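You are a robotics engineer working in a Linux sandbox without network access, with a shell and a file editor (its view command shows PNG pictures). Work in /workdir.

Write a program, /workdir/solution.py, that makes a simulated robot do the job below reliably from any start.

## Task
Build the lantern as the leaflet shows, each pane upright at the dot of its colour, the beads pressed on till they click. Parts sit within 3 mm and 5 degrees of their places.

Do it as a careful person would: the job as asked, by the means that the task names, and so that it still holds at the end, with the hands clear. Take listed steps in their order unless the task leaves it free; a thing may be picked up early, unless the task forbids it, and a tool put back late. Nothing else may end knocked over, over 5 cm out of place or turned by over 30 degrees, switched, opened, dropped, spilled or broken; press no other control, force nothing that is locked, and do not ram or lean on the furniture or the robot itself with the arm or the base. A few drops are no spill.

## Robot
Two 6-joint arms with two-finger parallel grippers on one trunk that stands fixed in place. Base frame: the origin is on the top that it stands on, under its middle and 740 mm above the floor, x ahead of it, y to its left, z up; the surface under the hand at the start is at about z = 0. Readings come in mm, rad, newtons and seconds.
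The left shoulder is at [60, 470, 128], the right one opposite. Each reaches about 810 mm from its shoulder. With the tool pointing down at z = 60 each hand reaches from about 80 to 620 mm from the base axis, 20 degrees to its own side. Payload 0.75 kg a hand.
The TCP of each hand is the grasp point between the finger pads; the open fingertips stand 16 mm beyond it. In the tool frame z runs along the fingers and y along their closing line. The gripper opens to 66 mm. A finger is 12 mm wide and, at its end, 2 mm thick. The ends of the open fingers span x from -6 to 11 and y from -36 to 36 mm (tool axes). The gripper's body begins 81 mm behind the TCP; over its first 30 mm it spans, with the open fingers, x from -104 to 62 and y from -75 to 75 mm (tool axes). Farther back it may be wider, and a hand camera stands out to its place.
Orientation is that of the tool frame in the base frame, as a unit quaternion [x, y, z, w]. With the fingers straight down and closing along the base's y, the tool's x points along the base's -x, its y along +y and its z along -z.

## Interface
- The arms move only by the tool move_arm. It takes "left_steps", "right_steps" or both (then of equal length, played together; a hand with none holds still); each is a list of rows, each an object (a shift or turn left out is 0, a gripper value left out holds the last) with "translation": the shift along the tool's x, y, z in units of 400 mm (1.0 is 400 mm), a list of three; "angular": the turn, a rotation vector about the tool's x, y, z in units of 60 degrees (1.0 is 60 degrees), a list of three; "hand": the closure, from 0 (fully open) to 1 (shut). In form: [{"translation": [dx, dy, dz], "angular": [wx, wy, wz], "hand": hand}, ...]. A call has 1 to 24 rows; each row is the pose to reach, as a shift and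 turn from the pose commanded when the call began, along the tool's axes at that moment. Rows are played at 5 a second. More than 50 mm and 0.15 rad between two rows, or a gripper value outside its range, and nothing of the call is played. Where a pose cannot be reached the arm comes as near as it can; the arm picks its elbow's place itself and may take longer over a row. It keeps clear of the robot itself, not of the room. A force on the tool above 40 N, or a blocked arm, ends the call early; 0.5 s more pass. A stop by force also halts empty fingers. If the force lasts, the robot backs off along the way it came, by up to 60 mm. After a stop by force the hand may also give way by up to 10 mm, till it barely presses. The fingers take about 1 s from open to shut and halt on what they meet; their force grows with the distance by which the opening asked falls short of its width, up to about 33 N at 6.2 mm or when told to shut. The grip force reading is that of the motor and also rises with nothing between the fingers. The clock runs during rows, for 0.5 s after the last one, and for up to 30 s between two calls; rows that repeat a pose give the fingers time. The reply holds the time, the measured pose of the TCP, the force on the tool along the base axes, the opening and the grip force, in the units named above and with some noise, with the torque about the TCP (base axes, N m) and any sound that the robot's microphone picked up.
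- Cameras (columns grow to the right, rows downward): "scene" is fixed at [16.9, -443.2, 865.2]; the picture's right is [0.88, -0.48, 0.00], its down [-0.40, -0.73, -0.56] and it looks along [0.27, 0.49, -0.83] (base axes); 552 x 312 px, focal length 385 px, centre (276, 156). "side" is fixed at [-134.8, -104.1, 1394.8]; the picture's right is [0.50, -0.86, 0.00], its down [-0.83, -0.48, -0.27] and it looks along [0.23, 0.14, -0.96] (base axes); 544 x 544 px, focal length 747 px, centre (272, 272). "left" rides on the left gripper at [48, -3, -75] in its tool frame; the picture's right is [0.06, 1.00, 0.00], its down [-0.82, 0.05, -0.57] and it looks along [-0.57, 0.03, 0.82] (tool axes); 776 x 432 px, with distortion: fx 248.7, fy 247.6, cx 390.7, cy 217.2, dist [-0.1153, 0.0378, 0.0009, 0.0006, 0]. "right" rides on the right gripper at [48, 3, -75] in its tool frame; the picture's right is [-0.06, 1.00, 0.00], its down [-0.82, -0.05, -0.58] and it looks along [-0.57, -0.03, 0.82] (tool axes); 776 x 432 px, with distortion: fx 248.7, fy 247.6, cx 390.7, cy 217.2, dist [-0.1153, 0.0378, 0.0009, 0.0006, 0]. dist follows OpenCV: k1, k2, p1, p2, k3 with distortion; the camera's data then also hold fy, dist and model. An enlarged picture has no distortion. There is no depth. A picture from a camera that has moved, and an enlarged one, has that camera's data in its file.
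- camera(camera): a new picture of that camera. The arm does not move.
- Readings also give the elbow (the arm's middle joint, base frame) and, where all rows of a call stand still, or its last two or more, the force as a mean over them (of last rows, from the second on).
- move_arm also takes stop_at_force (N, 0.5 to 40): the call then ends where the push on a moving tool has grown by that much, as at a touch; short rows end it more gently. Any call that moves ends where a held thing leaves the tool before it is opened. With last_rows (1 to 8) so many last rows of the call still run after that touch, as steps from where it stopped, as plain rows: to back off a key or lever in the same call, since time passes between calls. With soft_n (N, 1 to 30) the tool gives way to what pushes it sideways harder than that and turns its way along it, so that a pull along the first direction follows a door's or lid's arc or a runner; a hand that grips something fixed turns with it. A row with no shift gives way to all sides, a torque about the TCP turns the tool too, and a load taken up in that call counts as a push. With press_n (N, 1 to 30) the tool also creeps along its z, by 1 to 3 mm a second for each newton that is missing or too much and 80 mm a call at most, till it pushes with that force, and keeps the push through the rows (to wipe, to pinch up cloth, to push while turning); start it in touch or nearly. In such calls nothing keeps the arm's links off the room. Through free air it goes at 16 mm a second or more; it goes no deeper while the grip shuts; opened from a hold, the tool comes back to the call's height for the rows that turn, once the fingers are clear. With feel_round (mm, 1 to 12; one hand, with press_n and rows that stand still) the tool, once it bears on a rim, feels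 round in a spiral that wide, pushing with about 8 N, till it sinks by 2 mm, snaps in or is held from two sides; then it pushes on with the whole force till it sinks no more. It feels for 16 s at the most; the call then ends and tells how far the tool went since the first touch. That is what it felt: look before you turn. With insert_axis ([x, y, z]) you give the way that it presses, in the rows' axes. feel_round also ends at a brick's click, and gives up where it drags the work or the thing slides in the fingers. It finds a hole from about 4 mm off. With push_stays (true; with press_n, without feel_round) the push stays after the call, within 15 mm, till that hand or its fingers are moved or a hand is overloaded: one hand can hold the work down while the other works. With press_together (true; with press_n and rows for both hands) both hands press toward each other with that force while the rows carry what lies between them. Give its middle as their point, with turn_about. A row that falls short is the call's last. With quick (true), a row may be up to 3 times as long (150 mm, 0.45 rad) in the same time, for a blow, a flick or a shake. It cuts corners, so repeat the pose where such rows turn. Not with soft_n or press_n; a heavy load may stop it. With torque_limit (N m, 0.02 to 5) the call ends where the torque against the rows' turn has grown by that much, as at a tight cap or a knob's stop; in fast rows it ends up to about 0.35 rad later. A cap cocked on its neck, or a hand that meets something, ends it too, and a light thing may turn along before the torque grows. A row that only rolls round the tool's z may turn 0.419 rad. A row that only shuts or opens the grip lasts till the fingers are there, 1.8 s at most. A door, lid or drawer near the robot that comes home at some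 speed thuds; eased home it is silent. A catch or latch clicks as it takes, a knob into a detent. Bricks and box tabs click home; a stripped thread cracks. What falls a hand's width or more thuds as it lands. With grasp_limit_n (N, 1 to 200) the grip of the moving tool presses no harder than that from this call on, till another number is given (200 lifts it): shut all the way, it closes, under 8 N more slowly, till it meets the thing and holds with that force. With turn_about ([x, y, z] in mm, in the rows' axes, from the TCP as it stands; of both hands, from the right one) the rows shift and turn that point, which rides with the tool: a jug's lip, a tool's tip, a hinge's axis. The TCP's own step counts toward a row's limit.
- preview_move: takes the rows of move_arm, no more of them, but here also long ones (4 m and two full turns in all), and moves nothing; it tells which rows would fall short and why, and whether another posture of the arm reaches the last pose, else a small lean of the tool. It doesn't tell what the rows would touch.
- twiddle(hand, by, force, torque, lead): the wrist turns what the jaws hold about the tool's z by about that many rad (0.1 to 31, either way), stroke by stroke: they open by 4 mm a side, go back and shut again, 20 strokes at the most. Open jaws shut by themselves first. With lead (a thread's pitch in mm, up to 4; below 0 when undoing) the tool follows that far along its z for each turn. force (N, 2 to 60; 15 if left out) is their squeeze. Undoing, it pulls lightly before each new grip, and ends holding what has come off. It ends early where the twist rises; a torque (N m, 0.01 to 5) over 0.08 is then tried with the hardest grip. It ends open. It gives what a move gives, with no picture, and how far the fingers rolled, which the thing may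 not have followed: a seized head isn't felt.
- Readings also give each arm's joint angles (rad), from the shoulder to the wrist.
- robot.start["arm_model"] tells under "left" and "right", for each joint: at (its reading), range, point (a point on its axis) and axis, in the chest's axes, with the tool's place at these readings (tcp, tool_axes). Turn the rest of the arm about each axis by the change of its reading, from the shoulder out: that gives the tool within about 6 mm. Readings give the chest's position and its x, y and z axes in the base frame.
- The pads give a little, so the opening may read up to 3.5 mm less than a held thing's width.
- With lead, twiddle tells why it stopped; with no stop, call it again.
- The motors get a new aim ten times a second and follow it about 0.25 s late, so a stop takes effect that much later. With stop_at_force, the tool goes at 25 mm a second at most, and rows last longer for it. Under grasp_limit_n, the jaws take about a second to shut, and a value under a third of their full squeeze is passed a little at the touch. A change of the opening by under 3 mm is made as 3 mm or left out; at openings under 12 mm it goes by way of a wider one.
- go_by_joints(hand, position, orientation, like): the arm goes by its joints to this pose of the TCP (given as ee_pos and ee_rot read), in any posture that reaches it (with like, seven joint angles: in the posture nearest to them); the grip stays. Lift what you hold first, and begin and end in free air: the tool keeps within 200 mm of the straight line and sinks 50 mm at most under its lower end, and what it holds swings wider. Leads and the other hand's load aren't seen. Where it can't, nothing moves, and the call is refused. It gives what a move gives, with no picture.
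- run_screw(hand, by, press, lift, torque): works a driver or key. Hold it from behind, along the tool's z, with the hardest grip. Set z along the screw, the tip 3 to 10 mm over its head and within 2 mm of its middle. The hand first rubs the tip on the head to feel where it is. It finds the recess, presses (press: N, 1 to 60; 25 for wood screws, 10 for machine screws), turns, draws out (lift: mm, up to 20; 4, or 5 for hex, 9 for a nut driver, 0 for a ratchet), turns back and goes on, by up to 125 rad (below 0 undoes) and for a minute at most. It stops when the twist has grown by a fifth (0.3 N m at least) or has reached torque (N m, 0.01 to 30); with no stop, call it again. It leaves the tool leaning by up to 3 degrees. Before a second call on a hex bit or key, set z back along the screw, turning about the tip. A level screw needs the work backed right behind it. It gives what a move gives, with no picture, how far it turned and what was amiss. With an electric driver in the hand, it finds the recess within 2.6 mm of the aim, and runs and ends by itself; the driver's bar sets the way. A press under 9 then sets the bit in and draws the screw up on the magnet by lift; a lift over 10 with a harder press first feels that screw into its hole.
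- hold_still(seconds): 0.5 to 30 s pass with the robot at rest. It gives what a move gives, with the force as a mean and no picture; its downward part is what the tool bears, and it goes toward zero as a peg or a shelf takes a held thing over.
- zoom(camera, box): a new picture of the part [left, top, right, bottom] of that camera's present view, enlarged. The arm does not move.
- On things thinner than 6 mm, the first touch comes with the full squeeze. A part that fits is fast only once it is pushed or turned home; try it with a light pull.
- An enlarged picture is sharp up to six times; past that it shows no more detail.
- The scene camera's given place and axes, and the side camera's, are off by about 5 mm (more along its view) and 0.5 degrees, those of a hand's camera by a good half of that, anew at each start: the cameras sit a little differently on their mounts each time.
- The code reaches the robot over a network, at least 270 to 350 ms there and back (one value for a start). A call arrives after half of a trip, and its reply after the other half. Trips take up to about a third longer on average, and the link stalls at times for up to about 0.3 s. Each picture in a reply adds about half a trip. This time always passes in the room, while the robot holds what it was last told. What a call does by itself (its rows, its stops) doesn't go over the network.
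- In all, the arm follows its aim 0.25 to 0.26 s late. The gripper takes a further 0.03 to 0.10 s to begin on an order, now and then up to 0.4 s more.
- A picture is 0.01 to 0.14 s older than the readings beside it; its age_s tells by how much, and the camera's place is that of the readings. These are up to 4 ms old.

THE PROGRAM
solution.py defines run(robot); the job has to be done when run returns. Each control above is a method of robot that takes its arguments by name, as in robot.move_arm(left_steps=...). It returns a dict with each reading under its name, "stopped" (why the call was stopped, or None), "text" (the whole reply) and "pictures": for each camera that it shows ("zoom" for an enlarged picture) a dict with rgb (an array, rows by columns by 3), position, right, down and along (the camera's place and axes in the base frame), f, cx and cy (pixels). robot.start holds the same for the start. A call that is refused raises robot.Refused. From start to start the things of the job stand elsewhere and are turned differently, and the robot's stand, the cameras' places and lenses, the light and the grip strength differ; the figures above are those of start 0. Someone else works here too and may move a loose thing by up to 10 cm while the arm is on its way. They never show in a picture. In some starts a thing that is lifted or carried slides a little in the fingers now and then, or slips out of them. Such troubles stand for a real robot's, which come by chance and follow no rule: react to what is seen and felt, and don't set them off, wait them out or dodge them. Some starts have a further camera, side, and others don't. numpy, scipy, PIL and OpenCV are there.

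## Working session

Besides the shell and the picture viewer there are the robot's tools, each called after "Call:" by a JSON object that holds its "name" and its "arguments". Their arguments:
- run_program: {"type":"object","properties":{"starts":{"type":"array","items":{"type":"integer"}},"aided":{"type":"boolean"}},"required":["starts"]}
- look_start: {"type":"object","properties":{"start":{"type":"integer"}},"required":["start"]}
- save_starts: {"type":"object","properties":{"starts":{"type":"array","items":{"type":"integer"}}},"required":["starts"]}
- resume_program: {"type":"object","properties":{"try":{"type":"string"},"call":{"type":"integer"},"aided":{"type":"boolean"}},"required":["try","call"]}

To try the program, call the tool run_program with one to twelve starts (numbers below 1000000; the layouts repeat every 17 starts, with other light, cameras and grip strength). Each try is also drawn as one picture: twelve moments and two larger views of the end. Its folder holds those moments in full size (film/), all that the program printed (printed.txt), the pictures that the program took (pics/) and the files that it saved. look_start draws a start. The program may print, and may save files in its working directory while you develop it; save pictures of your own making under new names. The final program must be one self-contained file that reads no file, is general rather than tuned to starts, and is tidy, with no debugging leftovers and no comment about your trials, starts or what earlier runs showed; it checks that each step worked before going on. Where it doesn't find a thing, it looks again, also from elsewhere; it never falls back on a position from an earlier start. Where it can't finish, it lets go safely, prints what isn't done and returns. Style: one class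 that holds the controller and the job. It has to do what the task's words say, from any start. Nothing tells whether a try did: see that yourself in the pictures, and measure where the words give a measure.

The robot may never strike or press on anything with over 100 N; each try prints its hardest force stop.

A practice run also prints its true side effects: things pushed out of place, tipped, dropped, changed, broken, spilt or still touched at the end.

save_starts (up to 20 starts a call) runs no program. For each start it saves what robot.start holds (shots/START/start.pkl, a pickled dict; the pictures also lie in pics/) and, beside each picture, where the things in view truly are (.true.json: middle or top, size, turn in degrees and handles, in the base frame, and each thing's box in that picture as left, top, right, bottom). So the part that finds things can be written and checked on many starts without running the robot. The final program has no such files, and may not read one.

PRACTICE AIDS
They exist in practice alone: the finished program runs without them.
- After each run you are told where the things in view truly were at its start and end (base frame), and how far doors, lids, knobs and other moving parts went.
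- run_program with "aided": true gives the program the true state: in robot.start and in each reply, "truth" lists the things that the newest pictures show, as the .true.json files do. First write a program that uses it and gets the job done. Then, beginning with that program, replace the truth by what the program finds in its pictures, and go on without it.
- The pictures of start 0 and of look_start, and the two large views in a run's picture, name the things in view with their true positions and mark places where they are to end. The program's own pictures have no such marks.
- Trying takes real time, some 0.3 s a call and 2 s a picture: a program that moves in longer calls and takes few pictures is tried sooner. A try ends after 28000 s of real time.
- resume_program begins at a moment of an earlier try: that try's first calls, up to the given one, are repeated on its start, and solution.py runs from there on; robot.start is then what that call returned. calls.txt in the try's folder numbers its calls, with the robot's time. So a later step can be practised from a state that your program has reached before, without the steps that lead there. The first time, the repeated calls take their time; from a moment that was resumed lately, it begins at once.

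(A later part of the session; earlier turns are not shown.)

```bash
cd /workdir; ls; ls runs | tail -30; cat dev/lg; cat dev/lb; cat dev/rs; wc -l src/*
```

```text
dev
m1.png
m2.png
m3.png
mont.py
pics
runs
shots
solution.py
src
start0
truth_all.txt
042_start96
043_start68
044_start68
045_start76
046_start64
047_start76
048_start52
048_start54
048_start64
048_start68
048_start76
048_start78
048_start82
048_start86
049_start53
049_start67
049_start72
049_start89
050_start100
050_start101
050_start102
050_start103
050_start104
050_start105
050_start106
050_start107
050_start108
050_start97
050_start98
050_start99
#!/bin/bash
# compact log: lg RUN [grep pattern]
grep -E "${2:-.}" /workdir/runs/$1/log.txt | sed -E 's/^\[([0-9]*) [0-9]*s\]/\1/; s/  */ /g; s/\[ /[/g; s/-0\.0\b/0/g; s/\b0\.0\b/0/g' | cut -c1-${3:-190}
#!/bin/bash
# log of one phase, terse: lb RUN FROM_PATTERN [drop pattern]
/workdir/dev/lg $1 . 400 | awk "/$2/{f=1} f" | grep -v -E "${3:-poise|CHECK}" | sed -E 's/ (ro|pa|po|li|ba)[0-9]+\/[0-9]+//g; s/ \[[-0-9., ]*\]$//; s/NOTE move_arm None//' | cut -c1-${4:-120}
#!/bin/bash
# writes a resume stub: rs RUN CALL FIRST LAST [extra python lines run before]
cat > /workdir/solution.py <<EOT
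import sys,glob; sys.path[:0]=['/workdir/src','/workdir/dev']
import f_job as M, wrap as Wr
from f_job import *
def run(robot):
    $5
    L=Wr.make(M)(robot,glob.glob('/workdir/runs/$1/ck_$(printf %04d $2)_*')[0]); L.reply=robot.start
    for step in L.steps()[$3:$4]: L.do(step)
    for h in HANDS: L.park(h)
EOT
      0 src/__pycache__
    127 src/a_head.py
    198 src/b_shapes.py
    311 src/c_vision.py
     41 src/d_calib.py
    169 src/e_body.py
   1145 src/f_job.py
   1991 totalwc: src/__pycache__: Is a directory
```

```bash
cd /workdir; sed -n 1,420p src/f_job.py
```

```text
from e_body import *
#<<<

# ---------------------------------------------------------------- the job

ROOM = 25.0         # kept round the arm and its load on the way
HOVER = 140.0       # the height of a part's foot when it is brought over the base
LIFT = 35.0         # how far a part goes straight up from the table
RELEASE = 14.0      # how far the fingers open to let a part go
FLAT = np.array([1, 1, 0, 0, 0, 1.0])                   # the play of a thing that stands on the table
FINEST = 3.5        # pixels to a mm, at most, in an enlarged picture
VIEW_PLAY = np.array([1.0] * 3 + [0.3 * DEG] * 3)
PANE_PLAY = np.array([1.5, 1.5, 0, 0, 1.5 * DEG, 0])    # in its slot of the block
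LYING = shift(z=12) @ turn(Y, QUARTER) @ shift(z=-45)   # a post on its side
STOCK = {"leaflet": 1, "block": 1, "roof": 1, "post": 4, "light": 1, "bead": 4}
# The share of a part's outline that must be found for the part to count as seen.
LEAST = {"light": 0.45, "post": 0.5, "pane": 0.5, "roof": 0.5, "bead": 0.25}
# The widths of the searches that are made for a part at each degree of doubt about where it is.
SEARCHES = {0.25: (0.5,), 1: (1, 0.4), 5: (3, 1, 0.4)}
# How high above its seat a part's foot comes free of what it slides on or into.
ENTRY = {"light": 5.0, "post": ROD_TIP - DECK, "pane": POST_TOP - DECK,
         "roof": ROD_TIP - POST_TOP, "bead": ROD_TIP - ROOF_TOP}
# How hard, in N, a part may be pushed before it has entered its seat.
TOUCH = {"light": 5, "post": 5, "pane": 5, "roof": 5, "bead": 10}
# How far above its seat a part may be let go.
LOOSE = {"light": 3.4, "post": 8.0, "pane": 8.0, "roof": 4.0, "bead": 4.0}


def play_of(length, angle):
    return np.array([length] * 3 + [angle * DEG] * 3)


def new_thing(kind, form, local, parent=None):
    return SimpleNamespace(kind=kind, hold=kind, shape=form, local=local, parent=parent, rest=np.eye(4),
                           colour=None, seated=False, likeness=1.0, misses=0)


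def corners(thing, tools=None):
    boxes = thing.shape.boxes
    return apply(pose_of(thing, tools), skin([(boxes[:, 0].min(axis=0), boxes[:, 1].max(axis=0))], 999))


class Lantern:
    """Drives both arms, keeps track of the parts and puts them together."""

    def __init__(self, robot):
        self.robot, self.reply = robot, robot.start
        self.lenses = {name: robot.start["pictures"][name] for name in HANDS + ("scene",)}
        self.balance = {name: table_grey(lens) for name, lens in self.lenses.items()}
        self.nominal = {hand: nominal_arm(robot.start, hand) for hand in HANDS}
        for hand, arm in self.nominal.items():
            arm.camera = inv(self.reading(hand)) @ camera_pose(self.lenses[hand])
        self.arms = {hand: corrected_arm(self.nominal[hand], 0 * ERROR_PLAY) for hand in HANDS}
        self.drives = {hand: SimpleNamespace() for hand in HANDS}
        for hand in HANDS:
            self.lose_aim(hand)
        self.fixtures = np.vstack([MAST] + [FOOT + (*arm.root[:2, 3], 0) for arm in self.nominal.values()])
        self.fixture_cloud = skin(self.fixtures, 14)
        self.floor = 260.0      # nothing goes lower till the table has been looked over
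        self.scene, self.base, self.dots, self.table, self.eases = [], None, {}, None, {}
        self.snaps, self.troubles = 0, (RuntimeError, robot.Refused)
        self.barred = {hand: [] for hand in HANDS}      # postures that an arm has failed at
        self.duds = []                                  # spots where a close look found nothing
        self.rng = np.random.default_rng(0)

    # ------------------------------------------------------------ readings

    def call(self, control, **arguments):
        """Uses one of the robot's controls, and counts the beads that are heard to snap on or pop off."""
        reply = getattr(self.robot, control)(**arguments)
        heard = " ".join(re.findall("heard:.*", reply["text"]))
        self.snaps += len(re.findall("snap|click", heard)) - heard.count("pop")
        return reply

    def reading(self, hand):
        pose = shift(*self.reply[hand + "_ee_pos"])
        pose[:3, :3] = Rotation.from_quat(self.reply[hand + "_ee_rot"]).as_matrix()
        return pose

    def angles(self, hand):
        return arm_angles(self.nominal[hand], self.reading(hand)) + self.arms[hand].offsets

    def tool(self, hand):
        return tool_pose(self.arms[hand], self.angles(hand))

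    def tools(self):
        return {hand: self.tool(hand) for hand in HANDS}

    def gap(self, hand):
        return self.reply[hand + "_finger_gap"]

    def load(self, hand):
        return next((thing for thing in self.scene if thing.parent == hand), None)

    # ------------------------------------------------------------ moving

    def lose_aim(self, hand):
        """Goes on from the reading, where the pose that the robot aims at isn't known."""
        vars(self.drives[hand]).update(aim=self.reading(hand), goal=self.angles(hand), lead=-sag(self.angles(hand)),
                                       slack=np.zeros(6), known=False)

    def correct(self, hand, by):
        """Takes an arm's angles to be by so much larger than they were thought to be."""
        self.arms[hand].offsets = self.arms[hand].offsets + by
        self.drives[hand].goal = self.drives[hand].goal + by

    def renew_aim(self, hand):
        """Gives the robot a known pose to aim at."""
        drive = self.drives[hand]
        angles = self.angles(hand)
        pose = tool_pose(self.nominal[hand], angles + sag(angles) - self.arms[hand].offsets)
        try:
            self.reply = self.call("go_by_joints", hand=hand, position=pose[:3, 3].tolist(),
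                                   orientation=Rotation.from_matrix(pose[:3, :3]).as_quat().tolist(),
                                   like=self.reply[hand + "_joint angles"])
        except self.robot.Refused:
            return
        self.lose_aim(hand)
        if not self.reply["stopped"]:
            drive.aim, drive.known, drive.lead = pose, True, np.zeros(6)

    def play(self, hand, path, gap=None, push=0.0, **limits):
        """Sends an arm through these angles, each a little ahead for friction, and by push. Returns
        whether it went all the way."""
        drive, aims = self.drives[hand], [self.drives[hand].aim]
        if not np.isfinite(path).all():
            raise RuntimeError("a pose is out of reach")
        for angles in path:
            drive.slack = np.clip(drive.slack + 6 * (angles - drive.goal), -FRICTION, FRICTION)
            drive.goal = angles
            ahead = angles + sag(angles) + drive.lead + drive.slack + push
            aims.extend(between(aims[-1], tool_pose(self.nominal[hand], ahead - self.arms[hand].offsets), 48, 340))
        closure = {} if gap is None else {"hand": 1 - gap / OPEN}
        for first in range(1, len(aims), 24):
            moves = [untwist(inv(drive.aim) @ aim) for aim in aims[first:first + 24]]
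            rows = [{"translation": (move[:3] / 400).tolist(), "angular": (move[3:] / (60 * DEG)).tolist(), **closure}
                    for move in moves]
            self.reply = self.call("move_arm", **{hand + "_steps": rows}, **limits)
            drive.aim = aims[first + len(rows) - 1]
            if "out of reach" in self.reply["text"]:
                self.barred[hand].append(drive.goal)
            if "out of reach" in self.reply["text"] or self.reply["stopped"]:
                self.lose_aim(hand)
                return False
        return True

    def set_gap(self, hand, gap):
        self.play(hand, [self.drives[hand].goal] * 2, gap)

    def shut_on(self, hand, thing):
        """Shuts the fingers as hard as a thing bears. Returns whether they hold it."""
        self.play(hand, [self.drives[hand].goal] * 2, 0, grasp_limit_n=GRIPS[thing.hold].squeeze)
        return self.holds(hand, thing)

    def slide(self, hand, pose, step=8.0, push=0.0):
        """Moves the tool in a straight line, by so many mm a row."""
        arm = self.arms[hand]
        poses = between(tool_pose(arm, self.drives[hand].goal), pose, step)
        path = arm_angles(arm, np.concatenate([poses, poses[-1:]]))
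        if np.abs(np.diff(np.vstack([self.drives[hand].goal, path]), axis=0)).max() > 0.5:
            raise RuntimeError("the wrist is at its end")
        return self.play(hand, path, push=push)

    def make_up(self, hand, pose, share=0.8):
        """Makes up, in later moves, for a share of what the tool is short of a pose. Returns that."""
        drive, short = self.drives[hand], np.clip(arm_angles(self.arms[hand], pose) - self.angles(hand), -0.02, 0.02)
        drive.lead = np.clip(drive.lead + share * np.nan_to_num(short), -0.04, 0.04)
        return short

    def settle(self, hand, pose, within, tries):
        """Moves the tool to a pose nearby, and makes up for what it falls short till the pads are
        within so many mm. Returns whether nothing held it back."""
        drive, going = self.drives[hand], self.slide(hand, pose)
        for fade in 0.8 ** np.arange(tries):
            if not going or np.abs(apply(self.tool(hand) - pose, (0, 0, PAD))).max() < within:
                break
            drive.slack = np.clip(drive.slack + 4 * self.make_up(hand, pose, 0.7 * fade) * fade, -FRICTION, FRICTION)
            going = self.play(hand, [drive.goal] * 2)
        return going and np.abs(apply(self.tool(hand) - pose, (0, 0, PAD))).max() < within + 3

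    def travel(self, hand, goal, gap=None):
        """Takes an arm to a posture by a free way. The fingers narrow to gap before, or widen to it after."""
        drive = self.drives[hand]
        if not np.isfinite(goal).all():
            raise RuntimeError("a pose is out of reach")
        if gap is not None and gap < self.gap(hand) - 3:
            self.set_gap(hand, gap)
        self.correct(hand, self.arms[hand].usual - self.arms[hand].offsets)
        if not drive.known and self.clearance(hand, self.angles(hand)[None])[0] > 12:
            self.renew_aim(hand)
        for stop in self.route(hand, goal):
            drive.lead = drive.lead * (not drive.known)
            speed = 0.75 if self.load(hand) else 1.0
            poses = tool_pose(self.arms[hand], np.linspace(drive.goal, stop, 9))
            steps = np.array([untwist(move) for move in inv(poses[:-1]) @ poses[1:]])
            shifted, turned = np.linalg.norm(steps.reshape(-1, 2, 3), axis=2).max(axis=0)
            count = int(8 * max(shifted / 36, turned / 0.11) / speed) + 1
            parts = np.r_[np.arange(1, count + 1) / count, 1][:, None]
            if not self.play(hand, drive.goal + parts * (stop - drive.goal)):
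                raise RuntimeError(f"the {hand} arm was stopped on its way")
            if span(self.angles(hand), stop) > 30:
                self.lose_aim(hand)
                self.barred[hand].append(stop)
                raise RuntimeError(f"the {hand} arm didn't get where it was sent")
        if gap is not None and gap > self.gap(hand) + 3:
            self.set_gap(hand, gap)

    def park(self, hand):
        x, y = self.arms[hand].root[:2, 3]
        goal = arm_angles(self.arms[hand], shift(x + 230, y, 350) @ turn(Y, np.pi))
        if span(self.angles(hand), goal) > 30:
            self.travel(hand, goal)

    # ------------------------------------------------------------ keeping clear

    def arm_points(self, hand, angles, gap=None):
        """Points over an arm and its gripper: as it is, with its load, or empty and open by gap."""
        frames, load = arm_frames(self.arms[hand], angles), self.load(hand)
        parts = list(zip(frames, link_points(round(self.gap(hand) if gap is None else gap))))
        if load and gap is None:
            parts.append((frames[2] @ load.local, load.shape.cloud))
        return np.concatenate([apply(pose, points) for pose, points in parts], axis=-2)

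    def obstacles(self, hand, ignore=None, other_arm=True):
        """Search trees of the things and of the other arm, each with the extra room that it needs."""
        things = [t for t in self.scene if t.parent not in HANDS and t is not ignore]
        clouds = [(np.vstack([self.fixture_cloud] + [apply(pose_of(t), t.shape.cloud) for t in things]), 0.0)]
        if other_arm:
            clouds.append((self.arm_points(OTHER[hand], self.angles(OTHER[hand])), 25.0))
        return [(cKDTree(cloud), extra) for cloud, extra in clouds]

    def clearance(self, hand, angles, gap=None, obstacles=None):
        """How near an arm comes to anything in each of these postures, up to a little over ROOM."""
        points, back = self.arm_points(hand, angles, gap), inv(tool_pose(self.arms[hand], angles))
        links = sum(len(part) for part in link_points(0)[:2])
        room = np.minimum(points[:, links:, 2].min(axis=1) - self.floor, ROOM + 10)
        for tree, extra in obstacles or self.obstacles(hand):
            distances, numbers = tree.query(points, distance_upper_bound=ROOM + 10 + extra)
            nearest = np.take_along_axis(numbers, np.argpartition(distances, 50)[:, :50], axis=1) % tree.n
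            inner = box_distance(apply(back, tree.data[nearest]), gripper_boxes(self.gap(hand) if gap is None else gap))
            room = np.minimum(room, np.minimum(distances.min(axis=1), inner) - extra)
        return room

    def allowed(self, hand, angles, spare):
        """Which postures have this much comfort and lie away from those that the arm has failed at."""
        fine = comfort(self.arms[hand], angles) > spare
        for barred in self.barred[hand]:
            fine &= span(angles, barred) > 45
        return fine

    def route(self, hand, goal, room=ROOM):
        """The stops of a short way to a posture that leaves this much room, or else a little less."""
        arm, obstacles = self.arms[hand], self.obstacles(hand)
        ends = np.array([self.drives[hand].goal, goal])
        at_ends = self.clearance(hand, ends, obstacles=obstacles)

        def free(a, b):
            way = np.linspace(a, b, int(span(a, b) / 22) + 3)[1:-1]
            need = np.minimum((at_ends - 2 + room / 200 * span(way[:, None], ends)).min(axis=1), room)
            return all(np.all(self.clearance(hand, way[i::3], obstacles=obstacles) > need[i::3])
                       for i in range(min(3, len(way))))

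        if free(*ends):
            return ends[1:]
        poses = tool_pose(arm, ends)
        near = [arm_angles(arm, moved) for far in (60, 130, 220)
                for moved in (shift(z=far) @ poses, poses @ shift(z=-far))]
        near += [ends + (0, rise, 0, 0, 0, 0) for rise in (0.15, 0.3, 0.5)]
        mixed = ends[0] + self.rng.uniform(0, 1, (60, 6)) * (ends[1] - ends[0])
        mixed += self.rng.normal((0, 0.35, 0, 0, 0, 0), 0.25, (60, 6))
        stops = np.vstack(near + [mixed])
        stops = stops[self.allowed(hand, stops, 0)]
        stops = np.vstack([ends, stops[self.clearance(hand, stops, obstacles=obstacles) > room]])
        lengths, tried = span(stops[:, None], stops) + 120, set()
        lengths[0, 1] = lengths[1, 0] = np.inf
        for _ in range(150):
            before, way = dijkstra(lengths, indices=1, return_predecessors=True)[1], [0]
            while way[-1] not in (1, -9999):
                way.append(before[way[-1]])
            if way[-1] != 1:
                break
            for leg in zip(way, way[1:]):
                if leg not in tried and not free(*stops[list(leg)]):
                    lengths[leg] = lengths[leg[::-1]] = np.inf
                    break
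                tried.add(leg)
            else:
                return stops[way[1:]]
        if room > 10:
            return self.route(hand, goal, 0.6 * room)
        self.barred[hand].append(goal)
        raise RuntimeError(f"the {hand} arm finds no free way")

    # ------------------------------------------------------------ looking

    def snap(self, camera, points=None):
        """An enlarged picture round these points, or of the whole view, with the arms' readings."""
        lens = self.lenses[camera]
        size = np.array(lens["rgb"].shape[1::-1])
        low, high = 0 * size, size
        if points is not None:
            pose = self.tool(camera) @ self.arms[camera].camera if camera in HANDS else camera_pose(lens)
            eye = SimpleNamespace(pose=pose, focal=lens["f"], centre=(lens["cx"], lens["cy"]))
            pixels = project(eye, points).clip(0, size)
            least = max(1 / 6, lens["f"] / FINEST / np.linalg.norm(points.mean(axis=0) - pose[:3, 3]))
            half = size * np.clip(np.max((np.ptp(pixels, axis=0) * 1.1 + 8) / size), min(least, 1), 1) / 2
            middle = np.clip((pixels.min(axis=0) + pixels.max(axis=0)) / 2, half, size - half)
            low, high = middle - half, middle + half
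        part = np.r_[low, high].clip(0, np.tile(size, 2))
        picture = self.call("zoom", camera=camera, box=part.tolist())["pictures"]["zoom"]
        read = {hand: self.reading(hand) for hand in HANDS}
        if camera in HANDS:
            read[camera] = camera_pose(picture) @ inv(self.nominal[camera].camera)
        return SimpleNamespace(camera=camera, picture=picture, gaps={hand: self.gap(hand) for hand in HANDS},
                               angles={hand: arm_angles(self.nominal[hand], read[hand]) for hand in HANDS})

    def view(self, shot):
        """A picture placed by what is now known of the arms."""
        view = make_view(shot.picture, self.balance[shot.camera], shot.camera)
        view.robot = [(np.eye(4), self.fixtures)]
        for hand, arm in self.arms.items():
            solids = arm_solids(arm, shot.angles[hand] + arm.offsets, shot.gaps[hand])
            view.tools[hand] = solids[2][0]
            if hand == shot.camera:
                view.pose, solids = view.tools[hand] @ arm.camera, [(view.tools[hand], solids[2][1][:-1])]
            view.robot += solids
        return view

    def look(self, camera, points=None):
        return self.view(self.snap(camera, points))

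    def viewpoints(self, hand, points, elevations, distances, rolls, aside=22, pans=(0,), ignore=None):
        """Postures from which a hand's camera looks at some points, with the directions of sight and the
        share of the points that nothing hides. The tool is rolled, panned and tilted aside from each."""
        arm, middle = self.arms[hand], points.mean(axis=0)
        grid = np.meshgrid(np.arange(0, 360, 15) * DEG, np.array(elevations) * DEG, distances)
        bearing, elevation, distance = map(np.ravel, grid)
        eyes = shift(*middle) @ turn(Z, bearing) @ turn(Y, QUARTER + elevation) @ shift(z=-distance)
        turns = np.array([turn(Z, roll * DEG) @ turn(X, pan * DEG) for roll in rolls for pan in pans])
        poses = eyes[:, None] @ turns @ turn(Y, aside * DEG) @ shift(*-arm.camera[:3, 3])
        angles = arm_angles(arm, poses)
        fine = self.allowed(hand, angles, 0.1) & (poses[..., 2, 3] > self.floor + ROOM) & (poses[..., 0, 3] > 0)
        tools, other = self.tools(), OTHER[hand]
        solids = [(np.eye(4), self.fixtures)] + arm_solids(self.arms[other], self.angles(other), self.gap(other))
        solids += [(pose_of(t, tools), t.shape.boxes) for t in self.scene if t is not ignore]
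        shown = np.zeros(len(eyes))
        for i in np.flatnonzero(fine.any(axis=1)):
            shown[i] = 1 - np.any([hidden(points, eyes[i, :3, 3], *solid, own=True) for solid in solids], axis=0).mean()
        rows = np.nonzero(fine)[0]
        return angles[fine], eyes[rows, :3, 2], shown[rows]

    def best_free(self, hand, angles, merits):
        """The number of the best of these postures that is free."""
        obstacles = self.obstacles(hand)
        order = np.argsort(span(angles, self.angles(hand)) / 5000 - merits)
        for first in range(0, len(order), 20):
            few = order[first:first + 20]
            few = few[self.clearance(hand, angles[few], None if self.load(hand) else OPEN, obstacles) > ROOM]
            if len(few):
                return few[0]
        raise RuntimeError(f"the {hand} camera finds no place to look from")

    def go_best(self, hand, angles, merits, tries=3):
        """Takes an arm to the best of these postures that it can get to, and returns the number of that."""
        best = self.best_free(hand, angles, merits)
        try:
            self.travel(hand, angles[best], None if self.load(hand) else OPEN)
        except RuntimeError:
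            if tries == 1 or self.reply["stopped"]:
                raise
            return self.go_best(hand, angles, merits - 9 * (span(angles, angles[best]) < 120), tries - 1)
        return best

    def locate(self, thing, views, play, least=0.3):
        """Fits a thing to some views. If it isn't there, it stays as it was and False is returned."""
        before, scene = thing.local, [t for t in self.scene if t is not thing] + [thing]
        gain, shares = fit(views, loose(thing, play), scene, (1, 0.33))
        if len(views) > 1:
            shares = refine(views, [loose(thing, play / 3)] + [loose(view, VIEW_PLAY) for view in views], scene)
        share, count = shares[id(thing)]
        if gain < 0.2 or share < least or count < 15:
            thing.local = before
        return thing.local is not before

    # ------------------------------------------------------------ getting to know the table

    def look_over(self, hand, wide=0.0):
        """Pictures of a hand's side of the table from high above."""
        side, shots = np.sign(self.arms[hand].root[1, 3]), []
        for x, y in ((400, 420), (145, 220), (380, 30)):
            points = oblong(60, 60, 0, np.array([x, side * y]) + self.rng.uniform(-wide, wide, 2))
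            angles, sights, shown = self.viewpoints(hand, points, (50, 65, 80), (470, 540), range(-180, 180, 30), 12)
            with contextlib.suppress(RuntimeError):
                self.go_best(hand, angles, shown - sights[:, 2] + self.rng.uniform(0, wide / 300, len(shown)))
            shots.append(self.snap(hand))
        self.park(hand)
        return shots

    def find_base(self, shots):
        """The base's rough pose, from the picture that shows it best."""
        found = []
        for view in map(self.view, shots):
            base = new_thing("base", base_shape(), next(likely_places([view], base_shape(), {}, [])))
            gain, shares = fit([view], loose(base, FLAT * play_of(10, 7)), [base], (1, 0.4))
            share, count = shares[id(base)]
            found.append((gain * share * min(count, 100), base))
        return max(found, key=lambda pair: pair[0])[1]

    def look_at_base(self, hand, shots):
        """Close pictures of the base from several sides. Two of the whole view are added to shots."""
        points = corners(self.base)
        angles, _, shown = self.viewpoints(hand, points, (30, 42, 55, 70, 82), (300, 380, 480, 600, 720),
                                           range(-160, 180, 40), 15, (-35, 0, 35), self.base)
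        far = np.linalg.norm(tool_pose(self.arms[hand], angles)[:, :3, 3] - points.mean(axis=0), axis=1)
        visited, close = [np.full(6, 9.0)], []
        for count in range(8):
            novelty = np.linalg.norm((angles[:, None] - visited) * (3, 1.5, 1.5, 1, 1, 0.4), axis=2).min(axis=1)
            best = self.go_best(hand, angles, np.minimum(novelty, 2) + 3 * shown - far / 600)
            visited.append(angles[best])
            close.append(self.snap(hand, points + (0.1 + far[best] / 1200) * (points - points.mean(axis=0))))
```

```bash
cd /workdir; sed -n 420,800p src/f_job.py
```

```text
            close.append(self.snap(hand, points + (0.1 + far[best] / 1200) * (points - points.mean(axis=0))))
            if count % 4 == 0:
                shots.append(self.snap(hand))
        self.park(hand)
        return close

    def sight_base(self, shot, play):
        """A picture's view, moved within a play till it shows the base where that stands; or None."""
        view, scene = self.view(shot), [self.base]
        view.robot = []
        for scale in (1, np.array([1, 1, 1, 0.3, 0.3, 0.5])):
            seek([view], loose(view, play * scale), scene, things=scene)
        return view if refine([view], [loose(view, play_of(12, 6))], scene, scene)[id(self.base)][0] > 0.55 else None

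    def adopt(self, errors):
        for hand in HANDS:
            self.drives[hand].goal = self.drives[hand].goal + errors[hand][:6] - self.arms[hand].offsets
            self.arms[hand] = corrected_arm(self.nominal[hand], errors[hand])

    def calibrate(self, close):
        """Finds out from close pictures of the base how it and the arms truly stand, and the colours
        of its dots. Returns whether that worked."""
        for play, limit in ((play_of(8, 3.2), 30), (play_of(4, 1), 1.5), (play_of(2, 0.5), 1.5)):
            pairs = [(shot, view) for shot in close if (view := self.sight_base(shot, play))]
            if min(sum(shot.camera == hand for shot, _ in pairs) for hand in HANDS) < 4:
                self.adopt(dict.fromkeys(HANDS, 0 * ERROR_PLAY))
                return False
            dots = apply(self.base.local, circle(DOT_OUT, DECK, count=4))
            sightings = [(shot.camera, shot.angles[shot.camera], inv(view.pose) @ self.base.local)
                         for shot, view in pairs]
            errors, self.base.local, misses = solve_errors(self.nominal, sightings, self.base.local)
            self.adopt(errors)
            strays = [id(shot) for (shot, _), miss in zip(pairs, misses) if miss > limit]
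            close = [shot for shot in close if id(shot) not in strays]
        colours = np.array([sum(sample(colour_map(view, colour), project(view, dots)[None])[0] for _, view in pairs)
                            for colour in PANE_COLOURS])
        sides = max(itertools.permutations(range(4)), key=lambda order: colours[range(4), order].sum())
        self.dots = dict(zip(PANE_COLOURS, sides))
        return True

    def try_out(self, kind, pose, views):
        """A thing fitted to the views from a rough pose, with how much it looks like its kind."""
        thing = new_thing(kind, SHAPES[kind](), pose)
        play = FLAT * play_of(4 + thing.shape.boxes[0, 1, 0] / 20, 8 if thing.shape.symmetry < 24 else 0)
        gain, shares = fit(views, loose(thing, play), self.scene + [thing], (1, 0.5))
        share, points = shares[id(thing)]
        thing.likeness = gain * share * points / (points + 40)
        return thing

    def find(self, kind, count, views, known):
        """Adds to the scene what looks like this kind of thing, till that many clearly do."""
        found = []
        for pose in itertools.islice(likely_places(views, SHAPES[kind](), known, self.scene), 2 * count + 3):
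            starts = [pose @ turn(Z, angle * DEG) for angle in ((0, 30, 60) if kind == "post" else (0,))]
            thing = max((self.try_out(kind, start, views) for start in starts), key=lambda t: t.likeness)
            apart = min(np.linalg.norm((pose_of(t) - thing.local)[:2, 3]) for t in self.scene if t.parent not in HANDS)
            if thing.likeness > 0.08 and apart > 17:
                thing.likeness *= 0.3 ** sum(np.linalg.norm(dud - thing.local[:2, 3]) < 25 for dud in self.duds)
                self.scene.append(thing)
                found.append(thing)
            if sum(t.likeness > 0.22 for t in found) >= count:
                break
        return found

    def find_fallen(self, views, known):
        """Adds the posts that clearly lie on their sides, each with that end as its top which is
        easier to take. Returns how many there are."""
        grips = grip_poses("post")[0]
        for count, pose in enumerate(likely_places(views, fallen_post_shape(), known, self.scene)):
            post = self.try_out("post", pose @ LYING, views)
            if post.likeness < 0.25:
                return count
            ends = [post.local, post.local @ shift(z=90) @ turn(X, np.pi)]
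            costs = [min(self.table_costs(hand, post, end, grips).min() for hand in HANDS) for end in ends]
            post.rest, post.local = LYING, ends[np.argmin(costs)]
            self.scene.append(post)

    def find_panes(self, block, colours, views):
        """Adds the panes of these colours that stand in the block."""
        fits = {}
        for colour, slot in itertools.product(colours, SLOTS):
            pane = new_thing("pane", pane_shape(colour), shift(slot, 0, 6) @ turn(Z, QUARTER), block)
            pane.colour, pane.likeness = colour, seek(views, loose(pane, PANE_PLAY), [block, pane])
            fits[colour, slot] = pane
        choices = [[fits[pair] for pair in zip(colours, slots)]
                   for slots in itertools.permutations(SLOTS, len(colours))]
        best = max(choices, key=lambda panes: sum(pane.likeness for pane in panes))
        self.scene += [pane for pane in best if pane.likeness > 0.12]

    def take_stock(self, views):
        """Finds what stands on the table. Returns whether all parts are there."""
        self.scene = [t for t in self.scene if rides_on(t, self.base) or t.parent in HANDS]
        taken, known = [t.colour or t.kind for t in self.scene], {}
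        for kind, count in STOCK.items():
            count -= taken.count(kind)
            if count > 0 and kind == "post":
                count -= self.find_fallen(views, known)
            if count > 0:
                found = self.find(kind, count, views, known)
                if kind == "block" and found:
                    colours = [colour for colour in PANE_COLOURS if colour not in taken]
                    self.find_panes(max(found, key=lambda t: t.likeness), colours, views)
        names = [t.colour or t.kind for t in self.scene]
        return all(names.count(name) >= STOCK.get(name, 1) for name in PANE_COLOURS + ("roof", "post", "light", "bead"))

    def follow_base(self, views):
        """Finds the base again, with what is on it, wherever it has got to."""
        base, built = self.base, [t for t in self.scene if rides_on(t, self.base)]
        signs = [(weight / (2 if t.kind == "post" else 1), colour, apply(inv(base.local) @ pose_of(t), points))
                 for t in built for weight, colour, points in t.shape.signs if weight > 0 or t.kind in ("base", "roof")]
        places = likely_places(views, SimpleNamespace(signs=signs, symmetry=4, boxes=base.shape.boxes), {}, [])
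        before, found = base.local, []
        for base.local in [before] + list(itertools.islice(places, 3)):
            found.append((fit(views, loose(base, FLAT * play_of(8, 6)), built, (1, 0.35))[0], base.local))
        poses = max(found, key=lambda pair: pair[0])[1] @ turn(Z, np.arange(4) * QUARTER)
        dots = circle(DOT_OUT, DECK, count=4)
        merits = [0.1 * np.trace(inv(before) @ pose)
                  + sum(sample(colour_map(view, colour), project(view, apply(pose, dots[[side]]))[None]).item() / 255
                        for view in views for colour, side in self.dots.items()) for pose in poses]
        base.local = poses[np.argmax(merits)]

    def look_round(self, wide):
        """Pictures of the whole table."""
        for hand in HANDS:
            self.park(hand)
        return [self.snap("scene")] + [shot for hand in HANDS for shot in self.look_over(hand, wide)]

    def settle_views(self, shots):
        """The views of some pictures. The fixed camera's is the first, and is set right by the base."""
        views = [self.view(shot) for shot in shots]
        seek(views[:1], loose(views[0], play_of(6, 0.5)), self.scene, things=[self.base])
        return views

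    def look_again(self):
        """Finds everything anew, from other places each time, till no part is missing."""
        shots = []
        for wide in (30, 70, 110):
            shots = self.look_round(wide) + shots[1:7]
            self.follow_base([self.view(shot) for shot in shots[1:]])
            if self.take_stock(self.settle_views(shots)):
                return

    def survey(self):
        """Gets to know the arms and the table."""
        for hand in HANDS:
            self.play(hand, np.linspace(self.angles(hand), self.angles(hand) + (0, 0.3, 0, 0, 0, 0), 8))
        for wide in (0, 60, 120):
            shots = self.look_round(wide)
            self.base = self.find_base(shots)
            self.scene = [self.base]
            if self.calibrate([shot for hand in HANDS for shot in self.look_at_base(hand, shots)]):
                break
        else:
            raise RuntimeError("the base wasn't seen well enough")
        if not self.take_stock(self.settle_views(shots)):
            self.look_again()
        self.floor = 0.0
        self.table = np.float32([pose_of(t)[:2, 3] for t in self.scene if t.likeness > 0.22]
                                + [arm.root[:2, 3] for arm in self.arms.values()])

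    # ------------------------------------------------------------ choosing grips

    def hold_costs(self, hand, thing, pose, grips, rise, gap, wanted=True):
        """What it costs a hand to hold a thing at a pose, for each way round and each grip. It is
        infinite where the hand can't move in along its fingers or carry the thing up by rise. A
        single grip is one that is made already, and needs less to spare."""
        tools = pose @ ways_round(thing.kind)[:, None] @ grips
        angles = arm_angles(self.arms[hand], np.stack([tools, tools @ shift(z=-BACK), shift(z=rise) @ tools]))
        spare, margin = comfort(self.arms[hand], angles).min(axis=0), 1.0 if len(grips) > 1 else 0.1
        smooth = np.abs(angles - angles[0]).max(axis=(0, 3)) < 1
        fine = self.allowed(hand, angles, 0.04 * margin).all(axis=0) & smooth & wanted
        costs = np.full(fine.shape, np.inf)
        if fine.any():
            obstacles = self.obstacles(hand, thing, other_arm=False)
            room = np.min([self.clearance(hand, stage[fine], gap, obstacles) for stage in angles[:2]], axis=0)
            strain = 0.12 / np.maximum(spare[fine], 0.04) + np.abs(angles[0, fine, 3]) / 4
            costs[fine] = np.where(room > 2 * margin, (7 / np.maximum(room, 3)) ** 2 + strain, np.inf)
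        return costs

    def seat_costs(self, hand, thing, seat, grips, wanted=True):
        """The costs of holding a thing at its seat, and of the other hand being too near to watch."""
        pose = shift(z=LOOSE[thing.kind] * (0.5 if len(grips) > 1 else 1)) @ self.base.local @ seat
        cramped = np.linalg.norm((self.base.local - self.arms[OTHER[hand]].root)[:2, 3]) < 330
        gap = GRIPS[thing.hold].width + RELEASE
        return 14 * cramped + self.hold_costs(hand, thing, pose, grips, HOVER - pose[2, 3], gap, wanted)

    def rise(self, thing):
        """How far a thing must go straight up to come free."""
        return HOVER - thing.local[2, 3] if thing.parent is self.base else LIFT

    def table_costs(self, hand, thing, pose, grips, wanted=True):
        return self.hold_costs(hand, thing, pose, grips, self.rise(thing), GRIPS[thing.hold].opening, wanted)

    def free_spots(self, thing):
        """Poses on the table with room for a thing, those that suit both arms best first."""
        spots = np.array(list(itertools.product(range(60, 460, 20), range(-300, 301, 20))), float)
        spots = spots[[cv2.pointPolygonTest(cv2.convexHull(self.table), spot, False) >= 0 for spot in spots]]
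        cloud = self.obstacles(HANDS[0], thing, other_arm=False)[0][0].data
        radius = np.linalg.norm(apply(thing.rest, thing.shape.cloud)[:, :2], axis=1).max()
        room = cKDTree(cloud[cloud[:, 2] < 150, :2]).query(spots)[0] - radius
        angles = range(0, 360, 60) if thing.rest[Z, Z] < 0.5 else (0, 25, -25) if thing.shape.symmetry < 24 else (0,)
        far = np.max([np.linalg.norm(spots - arm.root[:2, 3], axis=1) for arm in self.arms.values()], axis=0)
        merits = np.where(room > 14, np.minimum(room, 70) - far / 2.5, -np.inf)
        while np.isfinite(merits.max()):
            spot = spots[merits.argmax()]
            merits[np.linalg.norm(spots - spot, axis=1) < 45] = -np.inf
            yield from shift(*spot) @ turn(Z, np.array(angles) * DEG) @ thing.rest

    def relays(self, hand, thing, grips, costs, ends):
        """Ways to go on by setting a thing down, for either hand to take it anew."""
        new_grips = grip_poses(thing.hold)[0]
        for spot in itertools.islice(self.free_spots(thing), 24):
            put = costs + self.table_costs(hand, thing, spot, grips, np.isfinite(costs)).min(axis=0)
            if np.isfinite(put.min()):
                on = min((self.table_costs(taker, thing, spot, new_grips, np.isfinite(end)) + end).min()
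                         for taker, end in ends.items())
                if np.isfinite(on):
                    yield SimpleNamespace(cost=put.min() + on + 6, grip=put.argmin(), spot=spot, taking=None)

    def handovers(self, hand, thing, grips, costs, ends):
        """Ways to go on by passing a pane to the other hand in the air, to and fro if need be."""
        taker, gap, spots, takings = OTHER[hand], GRIPS["pane"].opening, passing_spots(), pane_takings()
        self.eases = self.eases or {h: np.array([passing_ease(self.arms[h], t) for t in takings]) for h in HANDS}
        meet = {h: (self.eases[h][:len(takings) // 2] > 0.1) @ (self.eases[OTHER[h]] > 0.1).T for h in HANDS}
        later = {h: np.where(meet[h], 10 + usual_passing_costs(), np.inf) for h in HANDS}
        for _ in range(4):
            ends = {h: np.minimum(ends[h], (later[h] + np.tile(ends[OTHER[h]], 2)).min(axis=1)) for h in HANDS}
        if len(grips) == 1:
            passes, eases = passing_costs(grips), [passing_ease(self.arms[hand], grips[0])]
        else:
            passes, eases = later[hand] - 10, self.eases[hand]
        sums = costs[:, None] + passes + np.tile(ends[taker], 2)
        for pair in np.argsort(sums, axis=None)[:np.isfinite(sums).sum()]:
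            give, take = np.unravel_index(pair, sums.shape)
            ease = np.minimum(eases[give], self.eases[taker][take])
            for i in np.argsort(-ease)[:min(6, np.sum(ease > 0.04))]:
                angles = {h: grip_angles(self.arms[h], spots[i], grip)
                          for h, grip in ((hand, grips[give]), (taker, takings[take]))}
                room = min(self.clearance(h, a, gap, self.obstacles(h, thing, other_arm=False)).min()
                           for h, a in angles.items())
                if room > ROOM and all(self.allowed(h, a, 0).all() for h, a in angles.items()):
                    cost = sums[give, take] + 0.3 / ease[i]
                    yield SimpleNamespace(cost=cost, grip=give, spot=spots[i], taking=takings[take])
                    break

    def way_on(self, hand, thing, grips, costs, seat):
        """Which of these grips, at these costs so far, gets a thing to its seat best. The answer
        holds the spot where the thing changes grip on its way, if it must."""
        direct = costs + self.seat_costs(hand, thing, seat, grips, np.isfinite(costs)).min(axis=0)
        ways = [SimpleNamespace(cost=direct.min() + 30 * (thing.misses > 1), grip=direct.argmin(), spot=None)]
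        if ways[0].cost > 12 and np.isfinite(costs.min()):
            new_grips, extras = grip_poses(thing.hold)
            ends = {taker: extras + self.seat_costs(taker, thing, seat, new_grips).min(axis=0) for taker in HANDS}
            changes = self.handovers if thing.kind == "pane" else self.relays
            ways += itertools.islice(changes(hand, thing, grips, costs, ends), 4)
        return min(ways, key=lambda way: way.cost)

    def choose(self, things, seat):
        """The thing, the hand and the grip to begin with."""
        grips, extras = grip_poses(things[0].hold)
        ends = {hand: self.seat_costs(hand, things[0], seat, grips).min(axis=0) for hand in HANDS}
        starts = [(thing, hand, extras + self.table_costs(hand, thing, pose_of(thing), grips))
                  for thing in things for hand in HANDS]
        starts.sort(key=lambda start: min((start[2] + ends[start[1]]).min(), start[2].min() + 12))
        for thing, hand, costs in starts:
            way = self.way_on(hand, thing, grips, costs.min(axis=0), seat)
            if np.isfinite(way.cost):
                return thing, hand, ways_round(thing.kind)[costs[:, way.grip].argmin()] @ grips[way.grip]
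        if things[0].hold == "light":
            things[0].hold = "flame"
            return self.choose(things[:1], seat)
        raise RuntimeError(f"no hand can bring a {things[0].kind} to its place")

    def steps(self):
        """What goes where on the base, in the leaflet's order."""
        rods = np.array(CORNERS) * PITCH
        steps = [("light", None, shift(z=DECK))] + [("post", None, shift(*rod, DECK)) for rod in rods]
        steps += [("pane", colour, turn(Z, self.dots[colour] * QUARTER) @ shift(PITCH, 0, DECK) @ turn(Z, QUARTER))
                  for colour in PANE_COLOURS]
        steps += [("roof", None, shift(z=POST_TOP))] + [("bead", None, shift(*rod, ROOF_TOP)) for rod in rods]
        return [SimpleNamespace(kind=kind, colour=colour, seat=seat, thing=None, hand=None)
                for kind, colour, seat in steps]

    # ------------------------------------------------------------ taking and setting down

    def go_to(self, hand, pose, gap=None):
        self.travel(hand, arm_angles(self.arms[hand], pose), gap)

    def holds(self, hand, thing):
        return 0.4 * GRIPS[thing.hold].width < self.gap(hand) < GRIPS[thing.hold].width + 3

    def close_on(self, hand, thing, grip):
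        """Moves in along the fingers and shuts them on a thing."""
        pose = pose_of(thing, self.tools())
        there = self.settle(hand, pose @ grip @ shift(z=-28), 2.5, 4) and self.settle(hand, pose @ grip, 1.2, 6)
        if not (there and self.shut_on(hand, thing)):
            self.set_gap(hand, GRIPS[thing.hold].opening)
            self.slide(hand, self.tool(hand) @ shift(z=-BACK))
            raise RuntimeError(f"the fingers missed the {thing.kind}")
        thing.parent, thing.local, thing.misses = hand, inv(self.tool(hand)) @ pose, 0
        thing.local[1, 3] = 0.0
        thing.gripped = thing.local

    def take(self, hand, thing, grip):
        """Picks a thing up from the table, the block or the base."""
        self.park(OTHER[hand])
        self.go_to(hand, pose_of(thing) @ grip @ shift(z=-BACK), GRIPS[thing.hold].opening)
        stand, rise = thing.parent or thing, self.rise(thing)
        views = [self.look(hand, np.vstack([corners(stand), corners(thing)]) + self.rng.normal(0, 8, (16, 3)))]
        if stand is self.base:
            found = self.measure(thing, views, (1, 5))
        else:
            stand.local = shift(z=-corners(stand)[:, 2].min()) @ stand.local
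            found = self.locate(stand, views, np.array([3, 3, 0.6, 0, 0, 5 * DEG * (stand.shape.symmetry < 24)]))
            found |= stand is not thing and self.locate(thing, views, PANE_PLAY * (1, 0.3, 0, 0, 1, 0))
        if not found:
            self.duds.append(pose_of(thing)[:2, 3])
            raise RuntimeError(f"the {thing.kind} isn't where it was")
        self.close_on(hand, thing, grip)
        self.slide(hand, shift(z=rise) @ self.tool(hand))

    def let_go(self, hand, parent):
        """Opens the fingers a little and draws them back. The load then rides on parent."""
        thing, tool = self.load(hand), self.tool(hand)
        thing.local = (inv(pose_of(parent)) if parent else np.eye(4)) @ tool @ thing.local
        thing.parent = parent
        self.set_gap(hand, GRIPS[thing.hold].width + RELEASE)
        self.slide(hand, tool @ shift(z=-BACK))

    def watch(self, hand, thing, points, along=None):
        """Views of a thing and of these points: from a hand's own camera, and from the other hand's
        in two directions. That one then stays, looking along a line if one is given."""
        watcher, outer = OTHER[hand], corners(thing, self.tools())
        shown = np.vstack([points, outer] + [outer + part * (outer.mean(axis=0) - outer) for part in (0.35, 0.65)])
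        elevations = (8, 16, 24) if thing.kind == "bead" else (20, 30, 42)
        angles, sights, share = self.viewpoints(watcher, shown, elevations, (260, 340, 430, 520), range(-60, 61, 30))
        if len(angles) < 40 or thing.misses > 2:
            angles, sights, share = self.viewpoints(watcher, shown, (*elevations, 54), (200, 260, 340, 460),
                                                    range(-160, 180, 40))
        far = np.linalg.norm(tool_pose(self.arms[watcher], angles)[:, :3, 3] - shown.mean(axis=0), axis=1)
        merits, level = 3 * share - far / 1500 + self.rng.uniform(0, 0.4 * thing.misses, len(far)), unit(sights[:, :2])
        crossing = 1.2 * np.abs(level[:, None, 0] * level[:, 1] - level[:, None, 1] * level[:, 0])
        crossing -= sights @ sights.T > np.cos(12 * DEG)
        if along is None:
            extras = 0.7 * (merits + crossing).max(axis=1, initial=0)
        else:
            extras = 1.5 * np.minimum(np.abs(level @ along[:2]), 0.93)
        first = self.go_best(watcher, angles, merits + crossing[self.best_free(watcher, angles, merits + extras)])
        views = [self.look(watcher, shown)]
        self.go_best(watcher, angles, merits + extras + crossing[first])
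        return views + [self.look(watcher, shown), self.look(hand, shown)]

    def fit_part(self, thing, views, doubt):
        """Fits a part, the hand that holds it and the base to some views. The more doubt, the farther
        the part may be from where it was put or gripped. Changes nothing, but returns the share of
        the part's outline that was found, the poses of all things and what the arm's angles are off."""
        hand, scene, before = thing.parent, self.scene, [t.local for t in self.scene]
        views = [SimpleNamespace(**{**vars(view), "tools": dict(view.tools)}) for view in views]
        own = [view for view in views if view.camera == hand]
        base, part, wrists = loose(self.base, FLAT * play_of(2, 1.5)), loose(thing, play_of(2, 1.5) * doubt), []
        eyes = [loose(view, VIEW_PLAY) for view in views if view.camera != hand]
        if own:
            arm = self.arms[hand]
            angles = arm_angles(arm, own[0].tools[hand])
            usual, now = tool_pose(arm, np.array([angles + arm.usual - arm.offsets, angles])) @ shift(z=-WRIST)
            wrists = [loose(hand, play_of(1, 0.5), inv(usual) @ now)]
            play = np.r_[2.5, 1, 2.5, np.array([1.5, 3, 1.5]) * DEG * (0.3 if thing.kind == "bead" else 1)]
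            part = loose(thing, play * np.minimum(doubt, (5, 1.5, 5, 2.5, 5, 2.5)), thing.local @ inv(thing.gripped))
        for width in SEARCHES[doubt]:
            seek(views, base, scene, width)
            for eye in eyes:
                seek([eye.subject], eye, scene, width, [self.base])
            for wrist in wrists:
                seek(own, part, scene, width / doubt)
                seek(views, wrist, scene, width, [self.base, thing])
            seek(views, part, scene, width / doubt)
        posts = [loose(t, np.eye(6)[5] * 2 * DEG, shift(*-t.local[:3, 3]) @ t.local)
                 for t in scene if t.seated and t.kind == "post" and t is not thing]
        shares = refine(views, [part, base] + eyes + wrists + posts, scene, firm=0.25)
        built = np.array([shares[id(t)] for t in scene if rides_on(t, self.base)])
        found = SimpleNamespace(share=shares[id(thing)][0] * (built[:, 0] @ built[:, 1] > 0.4 * built[:, 1].sum()),
```

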